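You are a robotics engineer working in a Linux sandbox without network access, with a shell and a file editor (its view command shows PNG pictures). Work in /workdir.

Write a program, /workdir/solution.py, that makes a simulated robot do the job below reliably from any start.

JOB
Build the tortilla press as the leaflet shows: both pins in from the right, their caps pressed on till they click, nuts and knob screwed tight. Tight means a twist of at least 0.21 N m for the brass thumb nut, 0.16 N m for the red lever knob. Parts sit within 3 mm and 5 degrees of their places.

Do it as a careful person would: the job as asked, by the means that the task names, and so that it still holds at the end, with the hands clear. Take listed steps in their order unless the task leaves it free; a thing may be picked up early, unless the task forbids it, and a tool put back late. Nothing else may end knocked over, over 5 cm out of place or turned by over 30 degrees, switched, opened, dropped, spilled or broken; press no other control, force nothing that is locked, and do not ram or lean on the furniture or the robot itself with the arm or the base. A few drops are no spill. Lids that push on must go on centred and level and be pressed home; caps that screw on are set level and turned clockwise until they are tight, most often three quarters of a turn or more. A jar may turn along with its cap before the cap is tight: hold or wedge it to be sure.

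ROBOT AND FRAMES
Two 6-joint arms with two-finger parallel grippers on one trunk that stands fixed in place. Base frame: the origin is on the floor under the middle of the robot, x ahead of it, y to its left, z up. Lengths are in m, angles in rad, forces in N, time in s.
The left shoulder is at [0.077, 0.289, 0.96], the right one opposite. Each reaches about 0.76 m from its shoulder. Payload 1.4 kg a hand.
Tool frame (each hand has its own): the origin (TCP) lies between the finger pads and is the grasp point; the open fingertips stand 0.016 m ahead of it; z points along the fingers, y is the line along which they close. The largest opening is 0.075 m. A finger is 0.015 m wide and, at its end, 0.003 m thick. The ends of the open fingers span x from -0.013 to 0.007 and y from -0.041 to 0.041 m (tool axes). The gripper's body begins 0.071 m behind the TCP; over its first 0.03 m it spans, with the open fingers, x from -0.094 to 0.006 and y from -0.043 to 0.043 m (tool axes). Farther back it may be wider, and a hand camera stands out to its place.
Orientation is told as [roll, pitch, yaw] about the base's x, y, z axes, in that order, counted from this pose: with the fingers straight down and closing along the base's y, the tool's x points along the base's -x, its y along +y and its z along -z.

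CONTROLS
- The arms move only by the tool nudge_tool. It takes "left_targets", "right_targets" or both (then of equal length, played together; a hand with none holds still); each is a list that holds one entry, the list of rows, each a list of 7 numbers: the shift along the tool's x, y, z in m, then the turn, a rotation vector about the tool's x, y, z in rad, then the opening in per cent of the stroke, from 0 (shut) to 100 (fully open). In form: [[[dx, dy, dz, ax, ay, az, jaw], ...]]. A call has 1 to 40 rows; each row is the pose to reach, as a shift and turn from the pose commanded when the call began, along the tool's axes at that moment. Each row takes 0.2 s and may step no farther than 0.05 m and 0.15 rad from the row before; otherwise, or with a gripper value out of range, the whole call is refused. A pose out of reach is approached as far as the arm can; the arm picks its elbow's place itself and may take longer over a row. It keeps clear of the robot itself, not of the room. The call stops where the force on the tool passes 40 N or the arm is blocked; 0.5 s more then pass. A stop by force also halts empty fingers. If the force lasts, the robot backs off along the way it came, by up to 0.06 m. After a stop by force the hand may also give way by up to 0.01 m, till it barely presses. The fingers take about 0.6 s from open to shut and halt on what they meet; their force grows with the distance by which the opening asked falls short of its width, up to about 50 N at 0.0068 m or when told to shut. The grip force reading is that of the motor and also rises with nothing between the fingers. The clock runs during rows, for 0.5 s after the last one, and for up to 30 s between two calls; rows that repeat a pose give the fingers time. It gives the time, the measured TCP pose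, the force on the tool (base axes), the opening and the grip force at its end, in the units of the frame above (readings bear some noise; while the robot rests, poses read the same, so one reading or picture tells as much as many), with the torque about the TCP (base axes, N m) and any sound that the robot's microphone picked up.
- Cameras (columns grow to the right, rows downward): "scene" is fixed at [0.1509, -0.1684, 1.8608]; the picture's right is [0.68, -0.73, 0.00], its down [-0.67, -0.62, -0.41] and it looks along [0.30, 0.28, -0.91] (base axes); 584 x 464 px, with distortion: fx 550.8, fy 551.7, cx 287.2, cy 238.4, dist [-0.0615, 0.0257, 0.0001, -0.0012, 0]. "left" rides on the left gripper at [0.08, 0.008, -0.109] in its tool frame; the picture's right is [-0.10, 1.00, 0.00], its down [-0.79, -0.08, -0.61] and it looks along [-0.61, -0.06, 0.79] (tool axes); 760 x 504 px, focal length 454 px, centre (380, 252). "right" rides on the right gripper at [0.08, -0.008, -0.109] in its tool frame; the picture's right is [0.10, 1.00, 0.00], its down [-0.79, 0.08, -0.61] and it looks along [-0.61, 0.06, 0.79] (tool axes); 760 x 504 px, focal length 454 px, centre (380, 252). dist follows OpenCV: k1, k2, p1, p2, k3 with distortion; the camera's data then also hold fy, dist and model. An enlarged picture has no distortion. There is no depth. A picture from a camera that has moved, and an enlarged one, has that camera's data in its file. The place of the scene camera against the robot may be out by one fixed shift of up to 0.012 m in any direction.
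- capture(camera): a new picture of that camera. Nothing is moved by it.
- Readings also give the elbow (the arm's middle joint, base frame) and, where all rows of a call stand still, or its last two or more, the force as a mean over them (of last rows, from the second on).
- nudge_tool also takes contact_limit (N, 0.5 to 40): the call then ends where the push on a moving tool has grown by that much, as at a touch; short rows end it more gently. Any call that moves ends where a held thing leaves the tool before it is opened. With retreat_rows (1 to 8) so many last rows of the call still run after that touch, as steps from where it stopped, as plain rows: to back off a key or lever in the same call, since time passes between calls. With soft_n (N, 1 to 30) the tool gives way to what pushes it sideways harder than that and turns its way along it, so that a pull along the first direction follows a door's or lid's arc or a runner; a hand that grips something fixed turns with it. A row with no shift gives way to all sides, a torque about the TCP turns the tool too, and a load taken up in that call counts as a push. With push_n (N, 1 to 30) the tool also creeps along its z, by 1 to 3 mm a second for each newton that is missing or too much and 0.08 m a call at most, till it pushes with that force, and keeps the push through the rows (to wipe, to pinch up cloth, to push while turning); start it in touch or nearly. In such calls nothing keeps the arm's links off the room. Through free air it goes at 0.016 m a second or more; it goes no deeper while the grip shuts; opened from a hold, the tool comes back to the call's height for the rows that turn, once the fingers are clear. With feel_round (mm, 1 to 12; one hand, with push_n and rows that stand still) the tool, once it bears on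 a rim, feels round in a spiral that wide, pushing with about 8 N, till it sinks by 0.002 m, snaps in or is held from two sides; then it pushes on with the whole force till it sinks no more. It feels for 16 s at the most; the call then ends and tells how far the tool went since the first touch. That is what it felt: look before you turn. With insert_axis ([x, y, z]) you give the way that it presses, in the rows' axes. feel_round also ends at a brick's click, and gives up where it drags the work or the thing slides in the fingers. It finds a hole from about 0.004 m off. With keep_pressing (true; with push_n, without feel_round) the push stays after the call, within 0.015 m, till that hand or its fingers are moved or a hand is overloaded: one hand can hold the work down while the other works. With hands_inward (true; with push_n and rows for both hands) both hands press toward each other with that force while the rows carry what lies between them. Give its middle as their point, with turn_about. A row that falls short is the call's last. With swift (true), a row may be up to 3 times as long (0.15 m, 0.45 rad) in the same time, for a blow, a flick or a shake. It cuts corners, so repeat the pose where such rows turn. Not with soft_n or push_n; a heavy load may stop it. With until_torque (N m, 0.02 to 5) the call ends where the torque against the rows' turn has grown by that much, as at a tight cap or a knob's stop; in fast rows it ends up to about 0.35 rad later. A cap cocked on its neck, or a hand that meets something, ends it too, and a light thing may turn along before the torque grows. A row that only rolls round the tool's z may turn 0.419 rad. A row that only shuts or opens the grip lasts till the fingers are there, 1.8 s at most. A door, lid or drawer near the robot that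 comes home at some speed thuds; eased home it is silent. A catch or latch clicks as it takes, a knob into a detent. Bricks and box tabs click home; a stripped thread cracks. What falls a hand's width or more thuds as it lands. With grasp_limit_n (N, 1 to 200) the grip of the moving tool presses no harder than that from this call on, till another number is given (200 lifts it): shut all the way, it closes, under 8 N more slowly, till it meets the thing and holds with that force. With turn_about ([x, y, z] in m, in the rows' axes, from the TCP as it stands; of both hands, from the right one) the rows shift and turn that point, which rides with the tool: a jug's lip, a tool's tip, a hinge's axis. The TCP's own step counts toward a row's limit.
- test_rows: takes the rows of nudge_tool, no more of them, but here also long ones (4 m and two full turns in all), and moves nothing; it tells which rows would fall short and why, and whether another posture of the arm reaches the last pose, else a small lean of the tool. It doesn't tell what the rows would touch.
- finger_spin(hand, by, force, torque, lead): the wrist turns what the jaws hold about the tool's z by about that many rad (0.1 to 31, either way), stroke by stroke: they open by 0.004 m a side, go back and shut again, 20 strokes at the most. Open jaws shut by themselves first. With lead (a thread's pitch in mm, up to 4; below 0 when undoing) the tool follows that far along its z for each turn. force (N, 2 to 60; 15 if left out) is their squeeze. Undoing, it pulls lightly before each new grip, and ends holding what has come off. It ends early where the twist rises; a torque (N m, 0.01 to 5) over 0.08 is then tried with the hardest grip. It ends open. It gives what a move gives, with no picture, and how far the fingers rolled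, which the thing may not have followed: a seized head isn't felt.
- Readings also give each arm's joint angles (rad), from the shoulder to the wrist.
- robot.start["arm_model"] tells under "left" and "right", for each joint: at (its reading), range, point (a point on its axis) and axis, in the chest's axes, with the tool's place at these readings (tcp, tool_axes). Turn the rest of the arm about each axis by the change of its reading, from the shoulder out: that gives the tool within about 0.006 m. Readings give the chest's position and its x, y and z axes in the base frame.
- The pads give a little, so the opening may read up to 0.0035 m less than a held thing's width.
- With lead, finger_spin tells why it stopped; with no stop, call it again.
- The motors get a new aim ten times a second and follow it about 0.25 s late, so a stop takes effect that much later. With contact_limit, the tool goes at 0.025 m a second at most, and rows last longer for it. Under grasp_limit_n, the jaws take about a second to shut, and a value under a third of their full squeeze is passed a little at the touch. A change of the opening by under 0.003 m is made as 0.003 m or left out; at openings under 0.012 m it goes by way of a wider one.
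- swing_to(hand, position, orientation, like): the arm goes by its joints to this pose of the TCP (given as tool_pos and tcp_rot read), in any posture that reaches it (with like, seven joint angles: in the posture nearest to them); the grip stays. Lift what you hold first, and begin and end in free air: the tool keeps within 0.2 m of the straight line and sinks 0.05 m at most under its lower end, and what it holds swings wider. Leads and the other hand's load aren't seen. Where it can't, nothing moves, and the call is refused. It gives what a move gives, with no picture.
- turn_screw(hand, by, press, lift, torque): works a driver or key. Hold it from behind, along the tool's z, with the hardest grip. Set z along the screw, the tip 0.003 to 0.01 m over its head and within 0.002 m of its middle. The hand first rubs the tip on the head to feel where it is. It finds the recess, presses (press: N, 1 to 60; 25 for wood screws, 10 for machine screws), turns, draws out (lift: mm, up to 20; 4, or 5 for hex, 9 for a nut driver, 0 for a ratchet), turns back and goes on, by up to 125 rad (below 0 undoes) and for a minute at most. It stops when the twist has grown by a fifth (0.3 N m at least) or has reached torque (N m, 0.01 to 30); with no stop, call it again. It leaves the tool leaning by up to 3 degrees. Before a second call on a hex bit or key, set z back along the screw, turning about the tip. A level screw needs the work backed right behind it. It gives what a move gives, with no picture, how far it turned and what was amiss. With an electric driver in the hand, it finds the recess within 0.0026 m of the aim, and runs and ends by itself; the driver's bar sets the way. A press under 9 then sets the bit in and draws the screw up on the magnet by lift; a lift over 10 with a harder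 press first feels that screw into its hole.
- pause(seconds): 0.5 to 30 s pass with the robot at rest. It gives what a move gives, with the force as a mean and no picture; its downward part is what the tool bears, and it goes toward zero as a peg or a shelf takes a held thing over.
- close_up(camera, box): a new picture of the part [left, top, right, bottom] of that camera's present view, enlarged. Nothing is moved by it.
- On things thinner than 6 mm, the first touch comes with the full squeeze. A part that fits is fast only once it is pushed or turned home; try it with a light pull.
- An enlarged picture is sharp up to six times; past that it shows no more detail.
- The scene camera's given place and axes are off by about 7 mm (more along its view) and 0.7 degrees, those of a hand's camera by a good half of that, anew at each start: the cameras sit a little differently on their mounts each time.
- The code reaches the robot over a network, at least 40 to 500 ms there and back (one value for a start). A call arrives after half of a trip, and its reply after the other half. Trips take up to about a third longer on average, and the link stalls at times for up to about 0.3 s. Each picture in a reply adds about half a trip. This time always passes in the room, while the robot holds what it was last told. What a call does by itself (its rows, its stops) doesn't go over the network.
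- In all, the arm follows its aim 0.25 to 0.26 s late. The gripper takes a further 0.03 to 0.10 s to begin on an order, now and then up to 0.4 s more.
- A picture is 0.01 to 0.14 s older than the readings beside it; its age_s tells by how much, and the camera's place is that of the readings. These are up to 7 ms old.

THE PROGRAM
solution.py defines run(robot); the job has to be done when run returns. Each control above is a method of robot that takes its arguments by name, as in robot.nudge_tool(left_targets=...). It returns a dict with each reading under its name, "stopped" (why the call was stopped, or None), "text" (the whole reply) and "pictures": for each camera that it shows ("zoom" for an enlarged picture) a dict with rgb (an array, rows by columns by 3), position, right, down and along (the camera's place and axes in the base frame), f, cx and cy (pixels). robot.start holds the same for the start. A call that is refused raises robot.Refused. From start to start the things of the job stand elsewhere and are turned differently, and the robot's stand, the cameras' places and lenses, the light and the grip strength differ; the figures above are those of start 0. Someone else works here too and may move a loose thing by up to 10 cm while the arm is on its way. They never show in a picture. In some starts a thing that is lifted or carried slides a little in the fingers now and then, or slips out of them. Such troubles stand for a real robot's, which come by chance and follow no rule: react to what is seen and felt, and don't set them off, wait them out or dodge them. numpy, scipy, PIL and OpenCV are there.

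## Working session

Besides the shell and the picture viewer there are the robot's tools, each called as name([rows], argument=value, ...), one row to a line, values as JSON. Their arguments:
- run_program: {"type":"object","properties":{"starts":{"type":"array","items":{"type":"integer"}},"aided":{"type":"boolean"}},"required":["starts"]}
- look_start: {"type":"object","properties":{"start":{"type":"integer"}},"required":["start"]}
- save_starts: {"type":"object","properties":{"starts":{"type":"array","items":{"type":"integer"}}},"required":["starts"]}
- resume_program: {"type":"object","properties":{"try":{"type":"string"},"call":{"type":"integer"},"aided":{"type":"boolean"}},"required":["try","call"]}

Start 0 reads:
time: 0.0
left_tool_pos: [0.3139, 0.1131, 0.9691]
left_tcp_rot: [-0.007, 0.0, -0.004]
left_contact_force: [-0.3, 0.0, 0.5]
left_wrist_torque: [0.0, -0.01, 0.0]
left_grip_width: 0.075
left_gripper_force: 0.2
left_joint angles: [0.559, 0.302, 0.0, 1.52, 1.316, 1.564, 0.553]
left_elbow: [0.144, 0.248, 1.212]
right_tool_pos: [0.2635, -0.4617, 0.969]
right_tcp_rot: [-0.009, 0.002, -0.003]
right_contact_force: [-0.9, 0.6, 0.4]
right_wrist_torque: [-0.01, -0.02, 0.0]
right_grip_width: 0.075
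right_gripper_force: 0.1
right_joint angles: [-0.576, 0.087, 0.0, 1.778, 1.274, 1.578, -0.571]
right_elbow: [0.0961, -0.3231, 1.2232]
chest position: [0.0001, 0.0001, 0.9603]
chest axes: [[1.0, 0.0004, 0.0], [-0.0004, 1.0, 0.0], [0.0, 0.0, 1.0]]
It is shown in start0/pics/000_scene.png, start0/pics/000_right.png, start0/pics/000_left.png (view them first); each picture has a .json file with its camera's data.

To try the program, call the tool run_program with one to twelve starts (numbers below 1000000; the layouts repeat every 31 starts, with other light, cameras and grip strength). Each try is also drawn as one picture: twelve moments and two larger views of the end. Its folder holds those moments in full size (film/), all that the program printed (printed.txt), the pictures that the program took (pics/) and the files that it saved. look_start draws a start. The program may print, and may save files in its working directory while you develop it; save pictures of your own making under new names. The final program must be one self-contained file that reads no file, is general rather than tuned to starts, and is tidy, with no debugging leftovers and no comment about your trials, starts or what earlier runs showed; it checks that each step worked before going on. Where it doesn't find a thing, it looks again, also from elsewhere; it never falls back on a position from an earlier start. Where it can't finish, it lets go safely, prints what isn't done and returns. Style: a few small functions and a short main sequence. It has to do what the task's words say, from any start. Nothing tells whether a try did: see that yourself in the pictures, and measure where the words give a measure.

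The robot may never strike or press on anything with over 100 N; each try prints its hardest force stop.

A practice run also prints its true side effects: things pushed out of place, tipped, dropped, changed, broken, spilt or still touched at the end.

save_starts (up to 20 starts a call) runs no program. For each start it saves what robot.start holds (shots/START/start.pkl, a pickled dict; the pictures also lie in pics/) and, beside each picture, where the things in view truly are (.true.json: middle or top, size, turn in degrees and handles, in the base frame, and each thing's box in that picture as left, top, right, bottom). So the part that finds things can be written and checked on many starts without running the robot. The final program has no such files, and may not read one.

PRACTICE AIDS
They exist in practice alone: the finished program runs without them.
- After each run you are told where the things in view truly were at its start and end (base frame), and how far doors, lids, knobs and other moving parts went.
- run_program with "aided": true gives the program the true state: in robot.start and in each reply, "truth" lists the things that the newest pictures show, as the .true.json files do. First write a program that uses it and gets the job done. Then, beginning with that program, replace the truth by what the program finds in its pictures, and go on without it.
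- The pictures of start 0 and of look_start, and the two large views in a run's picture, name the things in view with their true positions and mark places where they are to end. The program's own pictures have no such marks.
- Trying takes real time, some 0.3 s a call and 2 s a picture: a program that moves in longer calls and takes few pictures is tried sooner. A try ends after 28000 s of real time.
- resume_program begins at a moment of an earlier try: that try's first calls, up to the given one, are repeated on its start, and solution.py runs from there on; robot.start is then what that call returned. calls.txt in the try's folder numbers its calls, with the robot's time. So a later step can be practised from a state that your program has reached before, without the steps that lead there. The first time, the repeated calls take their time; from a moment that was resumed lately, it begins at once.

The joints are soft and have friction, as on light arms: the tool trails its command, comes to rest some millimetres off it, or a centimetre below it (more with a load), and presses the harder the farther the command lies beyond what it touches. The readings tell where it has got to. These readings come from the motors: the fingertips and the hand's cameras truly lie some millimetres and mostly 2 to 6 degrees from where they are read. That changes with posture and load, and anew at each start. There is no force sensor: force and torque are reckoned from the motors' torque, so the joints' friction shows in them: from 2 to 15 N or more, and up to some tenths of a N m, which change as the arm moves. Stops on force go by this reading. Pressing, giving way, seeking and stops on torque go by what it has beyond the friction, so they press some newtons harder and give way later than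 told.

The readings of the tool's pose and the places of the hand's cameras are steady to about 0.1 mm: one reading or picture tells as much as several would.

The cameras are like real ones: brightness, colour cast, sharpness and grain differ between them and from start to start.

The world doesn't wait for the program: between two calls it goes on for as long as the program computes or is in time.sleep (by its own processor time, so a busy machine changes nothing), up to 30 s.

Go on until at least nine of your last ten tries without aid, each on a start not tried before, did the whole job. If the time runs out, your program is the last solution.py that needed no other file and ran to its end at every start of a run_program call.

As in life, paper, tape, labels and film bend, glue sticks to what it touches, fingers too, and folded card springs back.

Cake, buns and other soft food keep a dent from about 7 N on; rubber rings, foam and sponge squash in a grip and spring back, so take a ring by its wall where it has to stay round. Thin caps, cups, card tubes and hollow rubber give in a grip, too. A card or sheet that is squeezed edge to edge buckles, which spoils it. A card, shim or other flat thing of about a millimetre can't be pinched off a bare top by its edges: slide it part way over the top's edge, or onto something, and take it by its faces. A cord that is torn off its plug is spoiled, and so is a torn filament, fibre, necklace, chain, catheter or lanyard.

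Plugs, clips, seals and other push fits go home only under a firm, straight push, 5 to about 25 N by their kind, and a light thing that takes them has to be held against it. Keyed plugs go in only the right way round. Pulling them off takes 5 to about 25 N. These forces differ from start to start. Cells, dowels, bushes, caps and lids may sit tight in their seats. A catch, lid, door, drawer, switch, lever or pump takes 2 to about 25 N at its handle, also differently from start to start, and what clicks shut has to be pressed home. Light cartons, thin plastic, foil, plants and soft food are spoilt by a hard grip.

```bash
cd /workdir; ls -laR . | head -50; cat start0/pics/*.json; nproc; free -g; python3 -c "import cv2, scipy, numpy; print(cv2.__version__, scipy.__version__, numpy.__version__)"
```

```text
.:
total 16
drwxr-xr-x  4 agent agent 4096 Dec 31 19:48 .
drwxr-xr-x 22 root  root  4096 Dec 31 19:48 ..
drwxr-xr-x  2 agent agent 4096 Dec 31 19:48 pics
drwxr-xr-x  3 agent agent 4096 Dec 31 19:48 start0

./pics:
total 8
drwxr-xr-x 2 agent agent 4096 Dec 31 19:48 .
drwxr-xr-x 4 agent agent 4096 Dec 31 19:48 ..

./start0:
total 12
drwxr-xr-x 3 agent agent 4096 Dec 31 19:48 .
drwxr-xr-x 4 agent agent 4096 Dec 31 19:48 ..
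drwxr-xr-x 2 agent agent 4096 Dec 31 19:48 pics

./start0/pics:
total 1440
drwxr-xr-x 2 agent agent   4096 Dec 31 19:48 .
drwxr-xr-x 3 agent agent   4096 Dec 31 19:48 ..
-rw-r--r-- 1 agent agent    198 Jan  1  1970 000_left.json
-rw-r--r-- 1 agent agent 538095 Jan  1  1970 000_left.png
-rw-r--r-- 1 agent agent    199 Jan  1  1970 000_right.json
-rw-r--r-- 1 agent agent 458243 Jan  1  1970 000_right.png
-rw-r--r-- 1 agent agent    277 Jan  1  1970 000_scene.json
-rw-r--r-- 1 agent agent 451739 Jan  1  1970 000_scene.png
{"position": [0.2334, 0.1233, 1.0777], "right": [0.1002, 0.9949, -0.0069], "down": [0.7874, -0.075, 0.6118], "along": [0.6082, -0.0667, -0.791], "f": 453.5, "cx": 380.0, "cy": 252.0, "age_s": 0.042}{"position": [0.1841, -0.4677, 1.0786], "right": [-0.0949, 0.9954, -0.0074], "down": [0.7885, 0.0796, 0.6098], "along": [0.6076, 0.052, -0.7925], "f": 453.5, "cx": 380.0, "cy": 252.0, "age_s": 0.039}{"position": [0.1509, -0.1684, 1.8608], "right": [0.6796, -0.7336, 0.0], "down": [-0.6705, -0.6212, -0.4056], "along": [0.2976, 0.2756, -0.914], "f": 550.8, "cx": 287.2, "cy": 238.4, "fy": 551.7, "dist": [-0.0615, 0.0257, 0.0001, -0.0012, 0], "model": "radial", "age_s": 0.024}2
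               total        used        free      shared  buff/cache   available
Mem:               3           0           3           0           0           3
Swap:              0           0           0
4.12.0 1.16.1 2.3.5
```

View /workdir/start0/pics/000_scene.png

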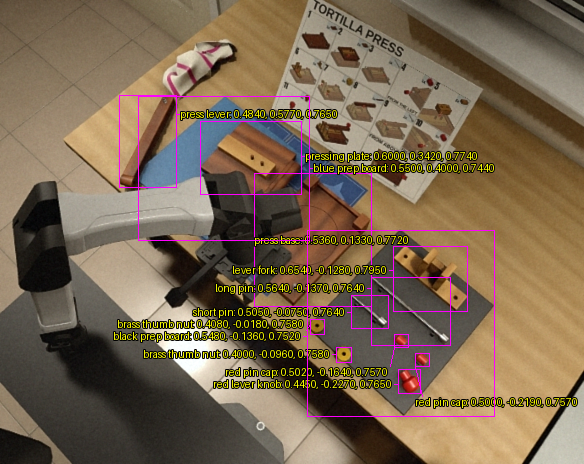

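View /workdir/start0/pics/000_right.png

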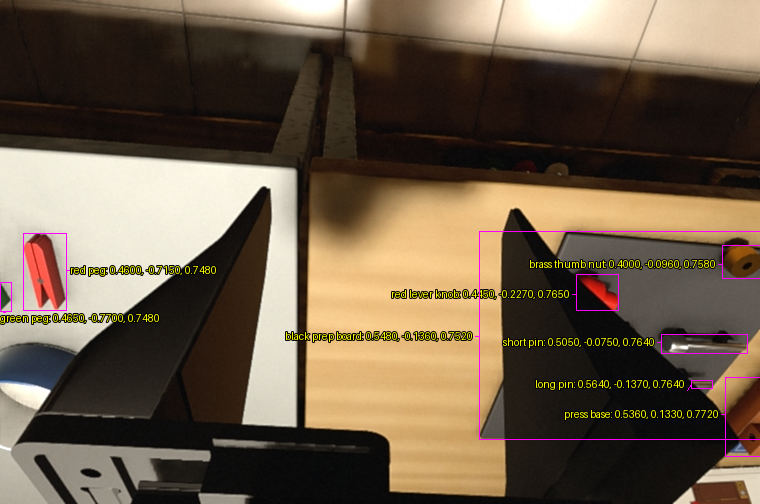

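View /workdir/start0/pics/000_left.png

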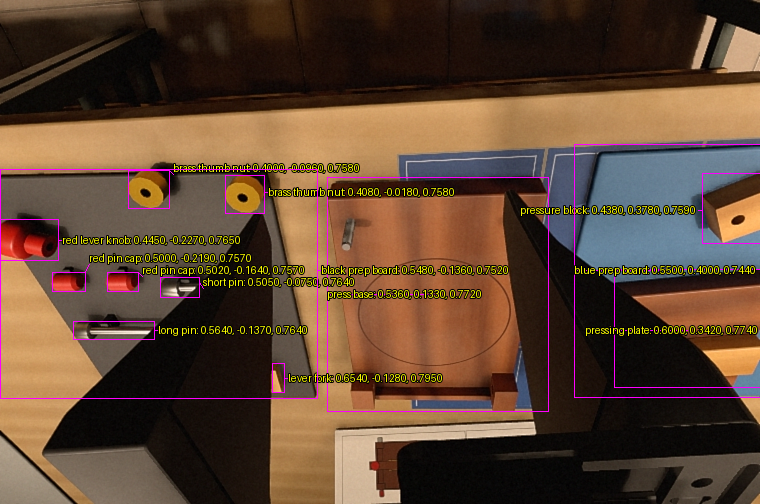

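save_starts(starts=[0,1,2,3,4,5,6,7,8,9,10,11,12,13,14,15])

```text
shots/0: start.pkl, pics/000_scene.true.json, pics/000_right.true.json, pics/000_left.true.json
shots/1: start.pkl, pics/000_scene.true.json, pics/000_right.true.json, pics/000_left.true.json
shots/2: start.pkl, pics/000_scene.true.json, pics/000_right.true.json, pics/000_left.true.json
shots/3: start.pkl, pics/000_scene.true.json, pics/000_right.true.json, pics/000_left.true.json
shots/4: start.pkl, pics/000_scene.true.json, pics/000_right.true.json, pics/000_left.true.json
shots/5: start.pkl, pics/000_scene.true.json, pics/000_right.true.json, pics/000_left.true.json
shots/6: start.pkl, pics/000_scene.true.json, pics/000_right.true.json, pics/000_left.true.json
shots/7: start.pkl, pics/000_scene.true.json, pics/000_right.true.json, pics/000_left.true.json
shots/8: start.pkl, pics/000_scene.true.json, pics/000_right.true.json, pics/000_left.true.json
shots/9: start.pkl, pics/000_scene.true.json, pics/000_right.true.json, pics/000_left.true.json
shots/10: start.pkl, pics/000_scene.true.json, pics/000_right.true.json, pics/000_left.true.json
shots/11: start.pkl, pics/000_scene.true.json, pics/000_right.true.json, pics/000_left.true.json
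shots/12: start.pkl, pics/000_scene.true.json, pics/000_right.true.json, pics/000_left.true.json
shots/13: start.pkl, pics/000_scene.true.json, pics/000_right.true.json, pics/000_left.true.json
shots/14: start.pkl, pics/000_scene.true.json, pics/000_right.true.json, pics/000_left.true.json
shots/15: start.pkl, pics/000_scene.true.json, pics/000_right.true.json, pics/000_left.true.json
```

```bash
cd /workdir; ls shots/0 shots/0/pics; python3 -c "
import pickle,json
s=pickle.load(open('shots/0/start.pkl','rb'))
for k,v in s.items():
    if k=='pictures':
        for c,p in v.items(): print(c,{a:(b.shape if hasattr(b,'shape') else b) for a,b in p.items()})
    else: print(k,v)
t=json.load(open('shots/0/pics/000_scene.true.json'))
for x in (t if isinstance(t,list) else t.items()): print(x)
"
```

```text
shots/0:
pics
start.pkl

shots/0/pics:
000_left.json
000_left.png
000_left.true.json
000_right.json
000_right.png
000_right.true.json
000_scene.json
000_scene.png
000_scene.true.json
stopped None
text time: 0.0
left_tool_pos: [0.3139, 0.1131, 0.9691]
left_tcp_rot: [-0.007, 0.0, -0.004]
left_contact_force: [-0.3, 0.0, 0.5]
left_wrist_torque: [0.0, -0.01, 0.0]
left_grip_width: 0.075
left_gripper_force: 0.2
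left_joint angles: [0.559, 0.302, 0.0, 1.52, 1.316, 1.564, 0.553]
left_elbow: [0.144, 0.248, 1.212]
right_tool_pos: [0.2635, -0.4617, 0.969]
right_tcp_rot: [-0.009, 0.002, -0.003]
right_contact_force: [-0.9, 0.6, 0.4]
right_wrist_torque: [-0.01, -0.02, 0.0]
right_grip_width: 0.075
right_gripper_force: 0.1
right_joint angles: [-0.576, 0.087, 0.0, 1.778, 1.274, 1.578, -0.571]
right_elbow: [0.0961, -0.3231, 1.2232]
chest position: [0.0001, 0.0001, 0.9603]
chest axes: [[1.0, 0.0004, 0.0], [-0.0004, 1.0, 0.0], [0.0, 0.0, 1.0]]
time 0.0
left_tool_pos [0.3139, 0.1131, 0.9691]
left_tcp_rot [-0.007, 0.0, -0.004]
left_contact_force [-0.3, 0.0, 0.5]
left_wrist_torque [0.0, -0.01, 0.0]
left_grip_width 0.075
left_gripper_force 0.2
left_joint angles [0.559, 0.302, 0.0, 1.52, 1.316, 1.564, 0.553]
left_elbow [0.144, 0.248, 1.212]
right_tool_pos [0.2635, -0.4617, 0.969]
right_tcp_rot [-0.009, 0.002, -0.003]
right_contact_force [-0.9, 0.6, 0.4]
right_wrist_torque [-0.01, -0.02, 0.0]
right_grip_width 0.075
right_gripper_force 0.1
right_joint angles [-0.576, 0.087, 0.0, 1.778, 1.274, 1.578, -0.571]
right_elbow [0.0961, -0.3231, 1.2232]
chest position [0.0001, 0.0001, 0.9603]
chest axes [[1.0, 0.0004, 0.0], [-0.0004, 1.0, 0.0], [0.0, 0.0, 1.0]]
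scene {'position': (3,), 'right': (3,), 'down': (3,), 'along': (3,), 'f': 550.8, 'cx': 287.2, 'cy': 238.4, 'fy': 551.7, 'dist': (5,), 'model': 'radial', 'age_s': 0.024, 'rgb': (464, 584, 3)}
right {'position': (3,), 'right': (3,), 'down': (3,), 'along': (3,), 'f': 453.5, 'cx': 380.0, 'cy': 252.0, 'age_s': 0.039, 'rgb': (504, 760, 3)}
left {'position': (3,), 'right': (3,), 'down': (3,), 'along': (3,), 'f': 453.5, 'cx': 380.0, 'cy': 252.0, 'age_s': 0.042, 'rgb': (504, 760, 3)}
arm_model {'left': {'at': [0.55781, 0.30247, 0.0, 1.51931, 1.31668, 1.56416, 0.55379], 'range': [[-2.58309, 3.01942], [-1.53589, 2.05949], [0.0, 0.0], [0.03491, 3.05433], [-1.53589, 1.53589], [0.03491, 3.10669], [-2.05949, 2.05949]], 'point': [[0.06, 0.3, -0.0409], [0.077, 0.2894, 0.0], [0.077, 0.2894, 0.0], [0.1437, 0.2478, 0.252], [0.3576, 0.1142, 0.2493], [0.3914, 0.0932, 0.1754], [0.3578, 0.1139, 0.14]], 'axis': [[0.0, 0.0, -1.0], [0.5294, 0.8484, 0.0], [0.0, 0.0, 0.0], [0.5294, 0.8484, 0.0], [0.5294, 0.8484, 0.0], [0.8484, -0.5294, 0.0032], [0.0008, 0.0074, 1.0]], 'slides': [False, False, False, False, False, False, False], 'tcp': [0.3137, 0.1131, 0.009], 'tool_axes': [[-1.0, 0.0041, 0.0008], [0.0041, 1.0, -0.0074], [-0.0008, -0.0074, -1.0]]}, 'right': {'at': [-0.57509, 0.08692, 0.0, 1.77814, 1.27322, 1.57848, -0.57125], 'range': [[-2.58309, 3.01942], [-1.53589, 2.05949], [0.0, 0.0], [0.03491, 3.05433], [-1.53589, 1.53589], [0.03491, 3.10669], [-2.05949, 2.05949]], 'point': [[0.06, -0.3, -0.0409], [0.0768, -0.3109, 0.0], [0.0768, -0.3109, 0.0], [0.096, -0.3233, 0.263], [0.3074, -0.4603, 0.2493], [0.3407, -0.482, 0.1755], [0.3075, -0.4608, 0.14]], 'axis': [[0.0, 0.0, 1.0], [0.5439, 0.8391, 0.0], [0.0, 0.0, 0.0], [0.5439, 0.8391, 0.0], [0.5439, 0.8391, 0.0], [-0.8391, 0.5439, -0.0032], [-0.0015, -0.0082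, -1.0]], 'slides': [False, False, False, False, False, False, False], 'tcp': [0.2633, -0.4617, 0.0091], 'tool_axes': [[-1.0, 0.0039, 0.0015], [0.0039, 1.0, -0.0082], [-0.0015, -0.0082, -1.0]]}}
('time_s', 0.0)
('things', [{'name': 'press base', 'centre': [0.536, 0.133, 0.772], 'size': [0.17, 0.247, 0.064], 'yaw': -91.0, 'tilt': 0, 'foot_top_z': [0.74, 0.804], 'box': [254, 173, 371, 306]}, {'name': 'pressing plate', 'centre': [0.6, 0.342, 0.774], 'size': [0.16, 0.186, 0.052], 'yaw': -174.0, 'tilt': 0, 'foot_top_z': [0.748, 0.8], 'box': [200, 121, 301, 194]}, {'name': 'pressure block', 'centre': [0.438, 0.378, 0.759], 'size': [0.036, 0.054, 0.022], 'yaw': -153.0, 'tilt': 0, 'foot_top_z': [0.748, 0.77]}, {'name': 'lever fork', 'centre': [0.654, -0.128, 0.795], 'size': [0.17, 0.04, 0.093], 'yaw': -92.0, 'tilt': 0, 'foot_top_z': [0.748, 0.841], 'box': [393, 246, 467, 311]}, {'name': 'press lever', 'centre': [0.484, 0.577, 0.765], 'size': [0.03, 0.263, 0.04], 'yaw': -65.0, 'tilt': 4, 'foot_top_z': [0.74, 0.79], 'box': [119, 95, 176, 187]}, {'name': 'long pin', 'centre': [0.564, -0.137, 0.764], 'size': [0.019, 0.019, 0.201], 'yaw': -2.0, 'tilt': 90, 'foot_top_z': [0.753, 0.775], 'box': [371, 277, 450, 345]}, {'name': 'short pin', 'centre': [0.505, -0.075, 0.764], 'size': [0.019, 0.019, 0.091], 'yaw': -2.0, 'tilt': 90, 'foot_top_z': [0.753, 0.775], 'box': [351, 295, 388, 328]}, {'name': 'red pin cap', 'centre': [0.502, -0.164, 0.757], 'size': [0.018, 0.018, 0.022], 'yaw': 178.0, 'tilt': 90, 'foot_top_z': [0.747, 0.767], 'box': [394, 334, 408, 347]}, {'name': 'red pin cap', 'centre': [0.5, -0.219, 0.757], 'size': [0.018, 0.018, 0.022], 'yaw': 178.0, 'tilt': 90, 'foot_top_z': [0.747, 0.767], 'box': [415, 353, 429, 366]}, {'name': 'brass thumb nut', 'centre': [0.408, -0.018, 0.758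], 'size': [0.028, 0.028, 0.02], 'yaw': 40.0, 'tilt': 0, 'foot_top_z': [0.748, 0.768], 'box': [310, 319, 324, 334]}, {'name': 'brass thumb nut', 'centre': [0.4, -0.096, 0.758], 'size': [0.028, 0.028, 0.02], 'yaw': 113.0, 'tilt': 0, 'foot_top_z': [0.748, 0.768], 'box': [336, 347, 351, 362]}, {'name': 'red lever knob', 'centre': [0.445, -0.227, 0.765], 'size': [0.034, 0.034, 0.043], 'yaw': -106.0, 'tilt': 95, 'foot_top_z': [0.746, 0.784], 'box': [398, 369, 420, 393]}, {'name': 'red peg', 'centre': [0.46, -0.715, 0.748], 'size': [0.072, 0.015, 0.016], 'yaw': -6.0, 'tilt': 0, 'foot_top_z': [0.74, 0.755]}, {'name': 'black prep board', 'centre': [0.548, -0.136, 0.752], 'size': [0.26, 0.31, 0.023], 'yaw': -92.0, 'tilt': 0, 'foot_top_z': [0.74, 0.763], 'box': [307, 230, 494, 416]}, {'name': 'green peg', 'centre': [0.465, -0.77, 0.748], 'size': [0.072, 0.015, 0.016], 'yaw': 5.0, 'tilt': 0, 'foot_top_z': [0.74, 0.755]}, {'name': 'blue prep board', 'centre': [0.55, 0.4, 0.744], 'size': [0.28, 0.31, 0.008], 'yaw': -90.0, 'tilt': 0, 'foot_top_z': [0.74, 0.748], 'box': [138, 96, 309, 240]}])
```

```bash
cd /workdir; cat > tl.py <<'E'
import pickle,json,sys
import numpy as np
def truth(s):
    out={}
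    for c in ['scene','left','right']:
        t=json.load(open(f'shots/{s}/pics/000_{c}.true.json'))
        for x in t['things']:
            key=(x['name'],tuple(x['centre']))
            out[key]=x
    return list(out.values())
E
python3 -c "
from tl import *
names=['press base','pressing plate','pressure block','lever fork','press lever','long pin','short pin','red pin cap','brass thumb nut','red lever knob','black prep board','blue prep board']
T=[truth(s) for s in range(16)]
for n in names:
    print(n)
    for s in range(0,16,2):
        print('  ',s,[(x['centre'],x['yaw'],x['tilt']) for x in T[s] if x['name']==n], {tuple(x['size']) for x in T[s] if x['name']==n})
print({x['name'] for t in T for x in t})
"
python3 -c "
from PIL import Image
W=Image.new('RGB',(584*3,464*2))
for i in range(6):
    W.paste(Image.open(f'shots/{i+1}/pics/000_scene.png'),(584*(i%3),464*(i//3)))
W.save('/tmp/m.png')
"
```

```text
press base
   0 [([0.536, 0.133, 0.772], -91.0, 0)] {(0.17, 0.247, 0.064)}
   2 [([0.565, 0.032, 0.772], -91.0, 0)] {(0.17, 0.247, 0.064)}
   4 [([0.449, 0.118, 0.772], -94.0, 0)] {(0.17, 0.247, 0.064)}
   6 [([0.532, 0.173, 0.772], -91.0, 0)] {(0.17, 0.247, 0.064)}
   8 [([0.517, 0.185, 0.772], 95.0, 0)] {(0.17, 0.247, 0.064)}
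   10 [([0.417, 0.196, 0.772], -87.0, 0)] {(0.17, 0.247, 0.064)}
   12 [([0.401, 0.043, 0.772], -90.0, 0)] {(0.17, 0.247, 0.064)}
   14 [([0.416, 0.125, 0.772], -88.0, 0)] {(0.17, 0.247, 0.064)}
pressing plate
   0 [([0.6, 0.342, 0.774], -174.0, 0)] {(0.16, 0.186, 0.052)}
   2 [([0.581, 0.252, 0.774], -97.0, 0)] {(0.16, 0.186, 0.052)}
   4 [([0.494, 0.352, 0.774], -91.0, 0)] {(0.16, 0.186, 0.052)}
   6 [([0.598, 0.397, 0.774], -88.0, 0)] {(0.16, 0.186, 0.052)}
   8 [([0.542, 0.407, 0.774], -91.0, 0)] {(0.16, 0.186, 0.052)}
   10 [([0.422, 0.402, 0.774], -92.0, 0)] {(0.16, 0.186, 0.052)}
   12 [([0.454, 0.277, 0.774], -91.0, 0)] {(0.16, 0.186, 0.052)}
   14 [([0.443, 0.355, 0.774], -90.0, 0)] {(0.16, 0.186, 0.052)}
pressure block
   0 [([0.438, 0.378, 0.759], -153.0, 0)] {(0.036, 0.054, 0.022)}
   2 [([0.435, 0.164, 0.757], 173.0, 14)] {(0.036, 0.054, 0.022)}
   4 [([0.336, 0.36, 0.759], 8.0, 0)] {(0.036, 0.054, 0.022)}
   6 [([0.389, 0.327, 0.756], -169.0, 14)] {(0.036, 0.054, 0.022)}
   8 [([0.346, 0.342, 0.759], -104.0, 0)] {(0.036, 0.054, 0.022)}
   10 [([0.275, 0.426, 0.759], -15.0, 0)] {(0.036, 0.054, 0.022)}
   12 [([0.266, 0.251, 0.759], -83.0, 0)] {(0.036, 0.054, 0.022)}
   14 [([0.258, 0.256, 0.758], -118.0, 16)] {(0.036, 0.054, 0.022)}
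lever fork
   0 [([0.654, -0.128, 0.795], -92.0, 0)] {(0.17, 0.04, 0.093)}
   2 [([0.675, -0.202, 0.795], -105.0, 0)] {(0.17, 0.04, 0.093)}
   4 [([0.587, -0.125, 0.795], -90.0, 0)] {(0.17, 0.04, 0.093)}
   6 [([0.655, -0.07, 0.795], -90.0, 0)] {(0.17, 0.04, 0.093)}
   8 [([0.605, -0.07, 0.795], -90.0, 0)] {(0.17, 0.04, 0.093)}
   10 [([0.502, -0.022, 0.795], -111.0, 0)] {(0.17, 0.04, 0.093)}
   12 [([0.505, -0.22, 0.795], -90.0, 0)] {(0.17, 0.04, 0.093)}
   14 [([0.509, -0.118, 0.795], -90.0, 0)] {(0.17, 0.04, 0.093)}
press lever
   0 [([0.484, 0.577, 0.765], -65.0, 4)] {(0.03, 0.263, 0.04)}
   2 [([0.554, 0.396, 0.768], -97.0, 0)] {(0.03, 0.263, 0.04)}
   4 [([0.454, 0.493, 0.768], -91.0, 0)] {(0.03, 0.263, 0.04)}
   6 [([0.551, 0.535, 0.768], -88.0, 0)] {(0.03, 0.263, 0.04)}
   8 [([0.502, 0.548, 0.768], -91.0, 0)] {(0.03, 0.263, 0.04)}
   10 [([0.388, 0.569, 0.768], 100.0, 0)] {(0.03, 0.263, 0.04)}
   12 [([0.386, 0.424, 0.768], -100.0, 0)] {(0.03, 0.263, 0.04)}
   14 [([0.4, 0.495, 0.768], -90.0, 0)] {(0.03, 0.263, 0.04)}
long pin
   0 [([0.564, -0.137, 0.764], -2.0, 90)] {(0.019, 0.019, 0.201)}
   2 [([0.57, -0.242, 0.764], -1.0, 90)] {(0.019, 0.019, 0.201)}
   4 [([0.465, -0.131, 0.764], 0.0, 90)] {(0.019, 0.019, 0.201)}
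   6 [([0.565, -0.08, 0.764], 0.0, 90)] {(0.019, 0.019, 0.201)}
   8 [([0.515, -0.081, 0.764], 0.0, 90)] {(0.019, 0.019, 0.201)}
   10 [([0.415, -0.081, 0.764], 0.0, 90)] {(0.019, 0.019, 0.201)}
   12 [([0.415, -0.231, 0.764], 0.0, 90)] {(0.019, 0.019, 0.201)}
   14 [([0.419, -0.129, 0.764], 0.0, 90)] {(0.019, 0.019, 0.201)}
short pin
   0 [([0.505, -0.075, 0.764], -2.0, 90)] {(0.019, 0.019, 0.091)}
   2 [([0.511, -0.181, 0.764], -1.0, 90)] {(0.019, 0.019, 0.091)}
   4 [([0.405, -0.071, 0.764], 0.0, 90)] {(0.019, 0.019, 0.091)}
   6 [([0.505, -0.021, 0.764], 0.0, 90)] {(0.019, 0.019, 0.091)}
   8 [([0.455, -0.021, 0.764], 0.0, 90)] {(0.019, 0.019, 0.091)}
   10 [([0.355, -0.021, 0.764], 0.0, 90)] {(0.019, 0.019, 0.091)}
   12 [([0.355, -0.171, 0.764], 0.0, 90)] {(0.019, 0.019, 0.091)}
   14 [([0.359, -0.069, 0.764], 0.0, 90)] {(0.019, 0.019, 0.091)}
red pin cap
   0 [([0.502, -0.164, 0.757], 178.0, 90), ([0.5, -0.219, 0.757], 178.0, 90)] {(0.018, 0.018, 0.022)}
   2 [([0.509, -0.27, 0.757], 179.0, 90), ([0.508, -0.325, 0.757], 179.0, 90)] {(0.018, 0.018, 0.022)}
   4 [([0.404, -0.16, 0.757], 180.0, 90), ([0.404, -0.215, 0.757], 180.0, 90)] {(0.018, 0.018, 0.022)}
   6 [([0.504, -0.11, 0.757], 180.0, 90), ([0.504, -0.165, 0.757], 180.0, 90)] {(0.018, 0.018, 0.022)}
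   8 [([0.454, -0.11, 0.757], 180.0, 90), ([0.454, -0.165, 0.757], 180.0, 90)] {(0.018, 0.018, 0.022)}
   10 [([0.354, -0.11, 0.757], 180.0, 90), ([0.354, -0.165, 0.757], 180.0, 90)] {(0.018, 0.018, 0.022)}
   12 [([0.354, -0.26, 0.757], 180.0, 90), ([0.354, -0.315, 0.757], 180.0, 90)] {(0.018, 0.018, 0.022)}
   14 [([0.358, -0.158, 0.757], 180.0, 90), ([0.358, -0.213, 0.757], 180.0, 90)] {(0.018, 0.018, 0.022)}
brass thumb nut
   0 [([0.408, -0.018, 0.758], 40.0, 0), ([0.4, -0.096, 0.758], 113.0, 0)] {(0.028, 0.028, 0.02)}
   2 [([0.453, -0.091, 0.75], -56.0, 0), ([0.448, -0.247, 0.758], 135.0, 0)] {(0.028, 0.028, 0.02)}
   4 [([0.306, -0.034, 0.758], -144.0, 0), ([0.331, -0.094, 0.758], -147.0, 0)] {(0.028, 0.028, 0.02)}
   6 [([0.416, 0.026, 0.758], 77.0, 0), ([0.453, -0.025, 0.758], -117.0, 0)] {(0.028, 0.028, 0.02)}
   8 [([0.335, 0.051, 0.75], 42.0, 0), ([0.33, -0.065, 0.75], 135.0, 0)] {(0.028, 0.028, 0.02)}
   10 [([0.31, 0.061, 0.75], -174.0, 0), ([0.282, -0.075, 0.758], -163.0, 0)] {(0.028, 0.028, 0.02)}
   12 [([0.327, -0.09, 0.75], -132.0, 0), ([0.298, -0.157, 0.758], -111.0, 0)] {(0.028, 0.028, 0.02)}
   14 [([0.263, -0.004, 0.758], -178.0, 0), ([0.253, -0.091, 0.758], 36.0, 0)] {(0.028, 0.028, 0.02)}
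red lever knob
   0 [([0.445, -0.227, 0.765], -106.0, 95)] {(0.034, 0.034, 0.043)}
   2 [([0.461, -0.331, 0.765], -85.0, 95)] {(0.034, 0.034, 0.043)}
   4 [([0.327, -0.205, 0.765], 45.0, 95)] {(0.034, 0.034, 0.043)}
   6 [([0.439, -0.133, 0.765], -158.0, 95)] {(0.034, 0.034, 0.043)}
   8 [([0.37, -0.166, 0.765], 178.0, 95)] {(0.034, 0.034, 0.043)}
   10 [([0.275, -0.186, 0.765], -78.0, 95)] {(0.034, 0.034, 0.043)}
   12 [([0.258, -0.325, 0.765], 118.0, 95)] {(0.034, 0.034, 0.043)}
   14 [([0.267, -0.217, 0.765], -157.0, 95)] {(0.034, 0.034, 0.043)}
black prep board
   0 [([0.548, -0.136, 0.752], -92.0, 0)] {(0.26, 0.31, 0.023)}
   2 [] set()
   4 [([0.45, -0.13, 0.752], -90.0, 0)] {(0.26, 0.31, 0.023)}
   6 [([0.55, -0.08, 0.752], -90.0, 0)] {(0.26, 0.31, 0.023)}
   8 [([0.5, -0.08, 0.752], -90.0, 0)] {(0.26, 0.31, 0.023)}
   10 [([0.4, -0.08, 0.752], -90.0, 0)] {(0.26, 0.31, 0.023)}
   12 [([0.4, -0.23, 0.752], -90.0, 0)] {(0.26, 0.31, 0.023)}
   14 [([0.404, -0.128, 0.752], -90.0, 0)] {(0.26, 0.31, 0.023)}
blue prep board
   0 [([0.55, 0.4, 0.744], -90.0, 0)] {(0.28, 0.31, 0.008)}
   2 [([0.543, 0.301, 0.744], -97.0, 0)] {(0.28, 0.31, 0.008)}
   4 [([0.451, 0.398, 0.744], -91.0, 0)] {(0.28, 0.31, 0.008)}
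   6 [] set()
   8 [] set()
   10 [([0.38, 0.449, 0.744], -92.0, 0)] {(0.28, 0.31, 0.008)}
   12 [([0.411, 0.323, 0.744], -91.0, 0)] {(0.28, 0.31, 0.008)}
   14 [([0.4, 0.4, 0.744], -90.0, 0)] {(0.28, 0.31, 0.008)}
{'green peg', 'press leaflet', 'red peg', 'pink peg', 'press base', 'lever fork', 'blue prep board', 'pressure block', 'black prep board', 'short pin', 'long pin', 'red pin cap', 'brass thumb nut', 'red lever knob', 'press lever', 'blue tin', 'pressing plate'}
```

View /tmp/m.png

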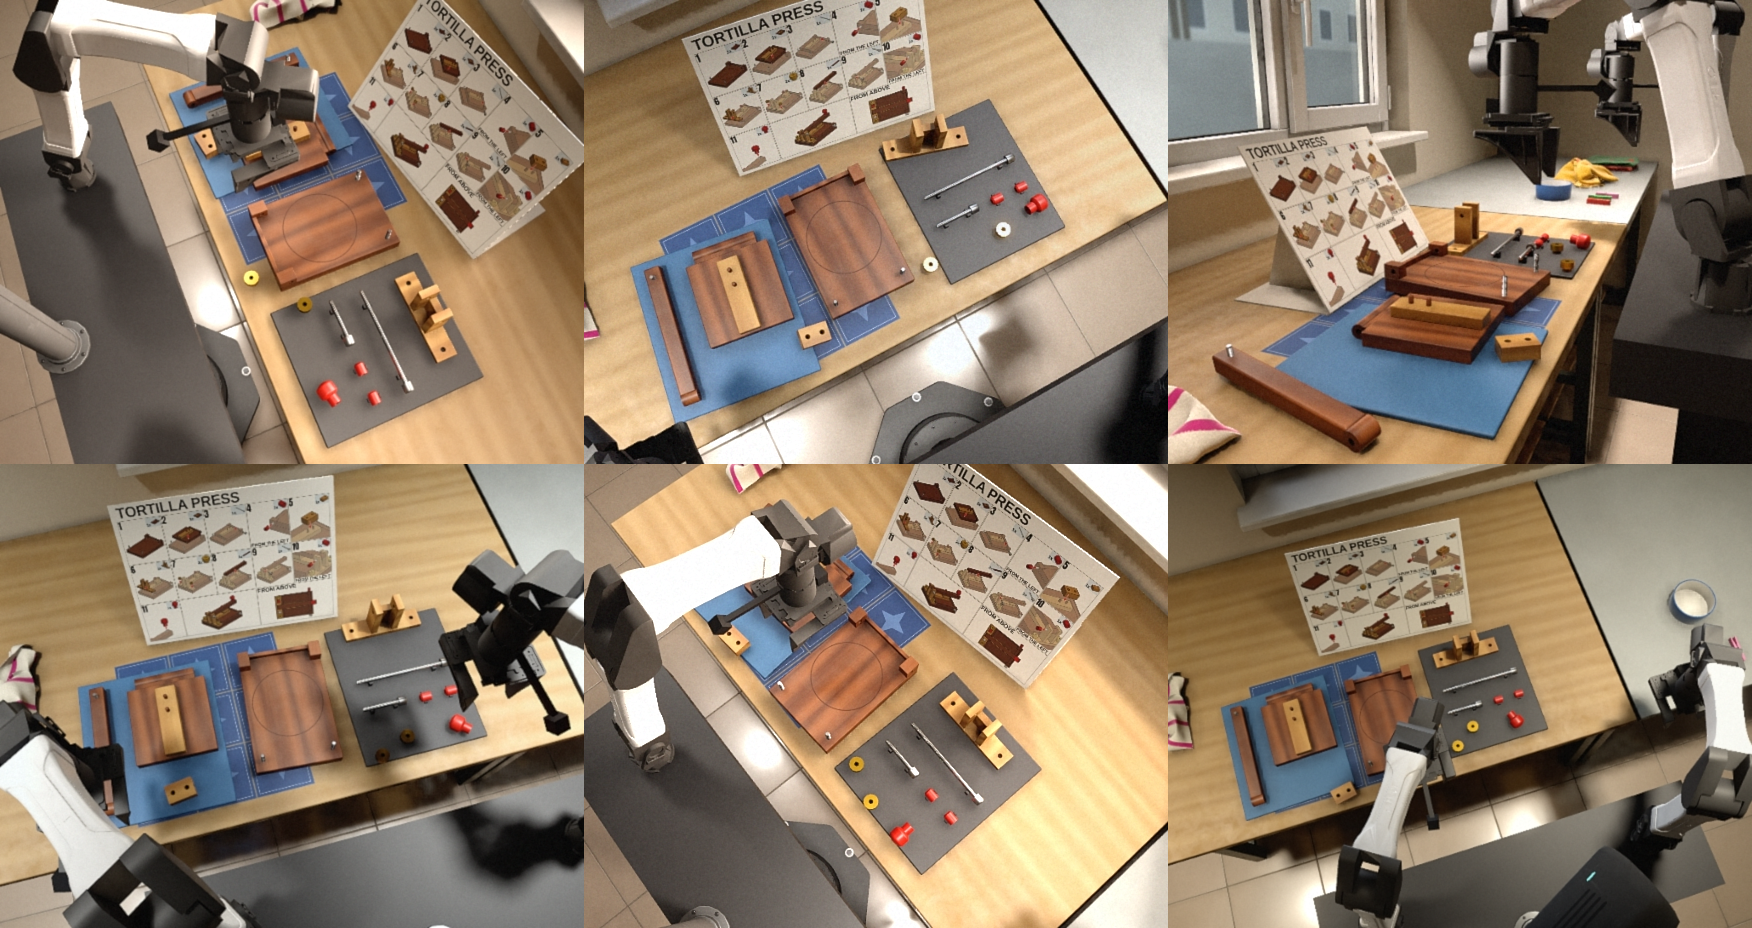

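```bash
cd /workdir; cat > solution.py <<'E'
def run(robot):
    for box in ([95,0,235,110],[215,0,355,110],[110,70,250,180],[220,50,360,160],[40,220,250,430],[180,150,350,330],[290,90,490,290]):
        r=robot.close_up(camera='scene',box=box)
        print(r['text'], {k:(v.shape if hasattr(v,'shape') and v.size>5 else v) for k,v in r['pictures']['zoom'].items()})
E
python3 -c "
from tl import *
names=['press base','pressing plate','pressure block','lever fork','press lever','long pin','red lever knob','black prep board','blue prep board','press leaflet']
T=[truth(s) for s in range(16)]
for n in names:
    print(n)
    print('  ',[(s,x['centre'],x['yaw'],x['tilt']) for s in range(1,16,2) for x in T[s] if x['name']==n])
"
```

```text
press base
   [(1, [0.455, 0.063, 0.772], 89.0, 0), (3, [0.459, 0.066, 0.772], -97.0, 0), (5, [0.419, 0.222, 0.772], -86.0, 0), (7, [0.56, 0.13, 0.772], -90.0, 0), (9, [0.51, 0.159, 0.772], -90.0, 0), (11, [0.489, 0.187, 0.772], -89.0, 0), (13, [0.505, 0.146, 0.772], -93.0, 0), (15, [0.488, 0.021, 0.772], -88.0, 0)]
pressing plate
   [(1, [0.457, 0.271, 0.774], -90.0, 0), (3, [0.443, 0.267, 0.774], -88.0, 0), (5, [0.487, 0.445, 0.774], -84.0, 0), (7, [0.548, 0.338, 0.774], -171.0, 0), (9, [0.542, 0.384, 0.774], -89.0, 0), (11, [0.548, 0.406, 0.774], -92.0, 0), (13, [0.543, 0.36, 0.774], -89.0, 0), (15, [0.552, 0.252, 0.774], -89.0, 0)]
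pressure block
   [(1, [0.313, 0.328, 0.759], -172.0, 0), (3, [0.3, 0.293, 0.759], 123.0, 0), (5, [0.301, 0.431, 0.759], 6.0, 0), (7, [0.407, 0.357, 0.759], 101.0, 0), (9, [0.394, 0.385, 0.759], 174.0, 0), (11, [0.401, 0.434, 0.759], 38.0, 0), (13, [0.362, 0.383, 0.759], -59.0, 0), (15, [0.4, 0.219, 0.759], 1.0, 0)]
lever fork
   [(1, [0.555, -0.17, 0.795], -90.0, 0), (3, [0.555, -0.17, 0.795], -90.0, 0), (5, [0.555, -0.02, 0.795], -90.0, 0), (7, [0.668, -0.099, 0.795], -72.0, 0), (9, [0.587, -0.061, 0.795], 96.0, 0), (11, [0.575, -0.008, 0.795], -78.0, 0), (13, [0.604, -0.121, 0.795], -87.0, 0), (15, [0.633, -0.22, 0.795], -179.0, 0)]
press lever
   [(1, [0.435, 0.448, 0.768], -89.0, 0), (3, [0.508, 0.506, 0.765], -104.0, 7), (5, [0.421, 0.601, 0.768], -78.0, 0), (7, [0.539, 0.491, 0.768], -92.0, 0), (9, [0.496, 0.523, 0.768], -89.0, 0), (11, [0.474, 0.615, 0.764], -97.0, 10), (13, [0.447, 0.518, 0.768], -66.0, 0), (15, [0.466, 0.476, 0.766], 169.0, 3)]
long pin
   [(1, [0.466, -0.181, 0.764], 0.0, 90), (3, [0.466, -0.181, 0.764], 0.0, 90), (5, [0.465, -0.031, 0.764], 0.0, 90), (7, [0.565, -0.131, 0.764], 0.0, 90), (9, [0.515, -0.131, 0.764], 0.0, 90), (11, [0.515, -0.081, 0.764], 0.0, 90), (13, [0.515, -0.136, 0.764], 3.0, 90), (15, [0.515, -0.231, 0.764], 0.0, 90)]
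red lever knob
   [(1, [0.334, -0.228, 0.765], 103.0, 95), (3, [0.317, -0.241, 0.765], 167.0, 95), (5, [0.315, -0.08, 0.765], -178.0, 95), (7, [0.412, -0.238, 0.765], 177.0, 95), (9, [0.37, -0.174, 0.765], 36.0, 95), (11, [0.395, -0.129, 0.765], 4.0, 95), (13, [0.401, -0.241, 0.765], 105.0, 95), (15, [0.37, -0.327, 0.765], 148.0, 95)]
black prep board
   [(1, [0.45, -0.18, 0.752], -90.0, 0), (3, [0.45, -0.18, 0.752], -90.0, 0), (7, [0.55, -0.13, 0.752], -90.0, 0), (9, [0.5, -0.13, 0.752], -90.0, 0), (11, [0.5, -0.08, 0.752], -90.0, 0), (13, [0.499, -0.136, 0.752], -87.0, 0), (15, [0.5, -0.23, 0.752], -90.0, 0)]
blue prep board
   [(1, [0.436, 0.353, 0.744], -89.0, 0), (3, [0.43, 0.342, 0.744], -88.0, 0), (5, [0.439, 0.485, 0.744], -84.0, 0), (7, [0.534, 0.396, 0.744], -92.0, 0), (9, [0.498, 0.428, 0.744], -89.0, 0), (11, [0.506, 0.452, 0.744], -92.0, 0), (15, [0.508, 0.296, 0.744], -89.0, 0)]
press leaflet
   []
```

run_program(starts=[2])

```text
start 2: the program ran to its end; ended at 1 s after 7 calls; force stops 0; side effects: none; picture: runs/002_start2/film.png
truly, at the start (base frame, m): press base middle [0.565, 0.032, 0.772], turned -91.0 degrees; pressing plate middle [0.581, 0.252, 0.774], turned -97.0 degrees; pressure block middle [0.435, 0.164, 0.757], turned 173.0 degrees; lever fork middle [0.675, -0.202, 0.795], turned -105.0 degrees; press lever middle [0.554, 0.396, 0.768], turned -97.0 degrees; long pin middle [0.57, -0.242, 0.764], turned -1.0 degrees; short pin middle [0.511, -0.181, 0.764], turned -1.0 degrees; red pin cap middle [0.509, -0.27, 0.757], turned 179.0 degrees; red pin cap middle [0.508, -0.325, 0.757], turned 179.0 degrees; brass thumb nut middle [0.453, -0.091, 0.75], turned -56.0 degrees; brass thumb nut middle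 [0.448, -0.247, 0.758], turned 135.0 degrees; red lever knob middle [0.461, -0.331, 0.765], turned -85.0 degrees; blue prep board middle [0.543, 0.301, 0.744], turned -97.0 degrees
truly, at the end (base frame, m): press base middle [0.565, 0.032, 0.772], turned -91.0 degrees; pressing plate middle [0.581, 0.252, 0.774], turned -97.0 degrees; pressure block middle [0.435, 0.164, 0.757], turned 173.0 degrees; lever fork middle [0.675, -0.202, 0.795], turned -105.0 degrees; press lever middle [0.554, 0.396, 0.768], turned -97.0 degrees; long pin middle [0.57, -0.242, 0.764], turned -1.0 degrees; short pin middle [0.511, -0.181, 0.764], turned -1.0 degrees; red pin cap middle [0.509, -0.27, 0.757], turned 179.0 degrees; red pin cap middle [0.508, -0.325, 0.757], turned 179.0 degrees; brass thumb nut middle [0.453, -0.091, 0.75], turned -56.0 degrees; brass thumb nut middle [0.448, -0.247, 0.758], turned 135.0 degrees; red lever knob middle [0.461, -0.331, 0.765], turned -85.0 degrees; blue prep board middle [0.543, 0.301, 0.744], turned -97.0 degrees
4.09 times; it has an f, cx and cy of its own {'position': array([0.3134, 0.1367, 1.8527]), 'right': array([-0.4572, -0.8894,  0.    ]), 'down': array([-0.8609,  0.4425, -0.251 ]), 'along': array([ 0.2233, -0.1148, -0.968 ]), 'f': 2424.2, 'cx': 797.8, 'cy': 988.6, 'age_s': 0.118, 'rgb': (462, 584, 3)}
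4.13 times; it has an f, cx and cy of its own {'position': array([0.3134, 0.1367, 1.8527]), 'right': array([-0.4572, -0.8894,  0.    ]), 'down': array([-0.8609,  0.4425, -0.251 ]), 'along': array([ 0.2233, -0.1148, -0.968 ]), 'f': 2442.6, 'cx': 300.5, 'cy': 992.3, 'age_s': 0.092, 'rgb': (462, 584, 3)}
4.13 times; it has an f, cx and cy of its own {'position': array([0.3134, 0.1367, 1.8527]), 'right': array([-0.4572, -0.8894,  0.    ]), 'down': array([-0.8609,  0.4425, -0.251 ]), 'along': array([ 0.2233, -0.1148, -0.968 ]), 'f': 2443.3, 'cx': 737.4, 'cy': 701.6, 'age_s': 0.122, 'rgb': (462, 584, 3)}
4.14 times; it has an f, cx and cy of its own {'position': array([0.3134, 0.1367, 1.8527]), 'right': array([-0.4572, -0.8894,  0.    ]), 'down': array([-0.8609,  0.4425, -0.251 ]), 'along': array([ 0.2233, -0.1148, -0.968 ]), 'f': 2452.2, 'cx': 279.7, 'cy': 785.6, 'age_s': 0.095, 'rgb': (462, 584, 3)}
2.17 times; it has an f, cx and cy of its own {'position': array([0.3134, 0.1367, 1.8527]), 'right': array([-0.4572, -0.8894,  0.    ]), 'down': array([-0.8609,  0.4425, -0.251 ]), 'along': array([ 0.2233, -0.1148, -0.968 ]), 'f': 1287.0, 'cx': 604.7, 'cy': 40.2, 'age_s': 0.122, 'rgb': (462, 584, 3)}
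2.56 times; it has an f, cx and cy of its own {'position': array([0.3134, 0.1367, 1.8527]), 'right': array([-0.4572, -0.8894,  0.    ]), 'down': array([-0.8609,  0.4425, -0.251 ]), 'along': array([ 0.2233, -0.1148, -0.968 ]), 'f': 1517.8, 'cx': 348.9, 'cy': 226.9, 'age_s': 0.106, 'rgb': (462, 584, 3)}
2.29 times; it has an f, cx and cy of its own {'position': array([0.3134, 0.1367, 1.8527]), 'right': array([-0.4572, -0.8894,  0.    ]), 'down': array([-0.8609,  0.4425, -0.251 ]), 'along': array([ 0.2233, -0.1148, -0.968 ]), 'f': 1355.6, 'cx': 53.6, 'cy': 343.0, 'age_s': 0.123, 'rgb': (462, 584, 3)}
```

```bash
cd /workdir; ls runs/002_start2 runs/002_start2/pics; cat > mont.py <<'E'
import sys
from PIL import Image
def mont(files,cols,out='/tmp/m.png',scale=1.0):
    ims=[Image.open(f).convert('RGB') if isinstance(f,str) else Image.fromarray(f) for f in files]
    w=max(i.width for i in ims);h=max(i.height for i in ims)
    rows=(len(ims)+cols-1)//cols
    W=Image.new('RGB',(w*cols,h*rows))
    for k,i in enumerate(ims): W.paste(i,(w*(k%cols),h*(k//cols)))
    if scale!=1: W=W.resize((int(W.width*scale),int(W.height*scale)),Image.LANCZOS)
    W.save(out)
if __name__=='__main__':
    mont(sys.argv[3:],int(sys.argv[1]),scale=float(sys.argv[2]))
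E
python3 mont.py 2 1.3 runs/002_start2/pics/00[1-4]_zoom.png
```

```text
runs/002_start2:
calls.txt
film
film.png
pics
printed.txt
solution.py

runs/002_start2/pics:
000_left.json
000_left.png
000_right.json
000_right.png
000_scene.json
000_scene.png
001_zoom.json
001_zoom.png
002_zoom.json
002_zoom.png
003_zoom.json
003_zoom.png
004_zoom.json
004_zoom.png
005_zoom.json
005_zoom.png
006_zoom.json
006_zoom.png
007_zoom.json
007_zoom.png
```

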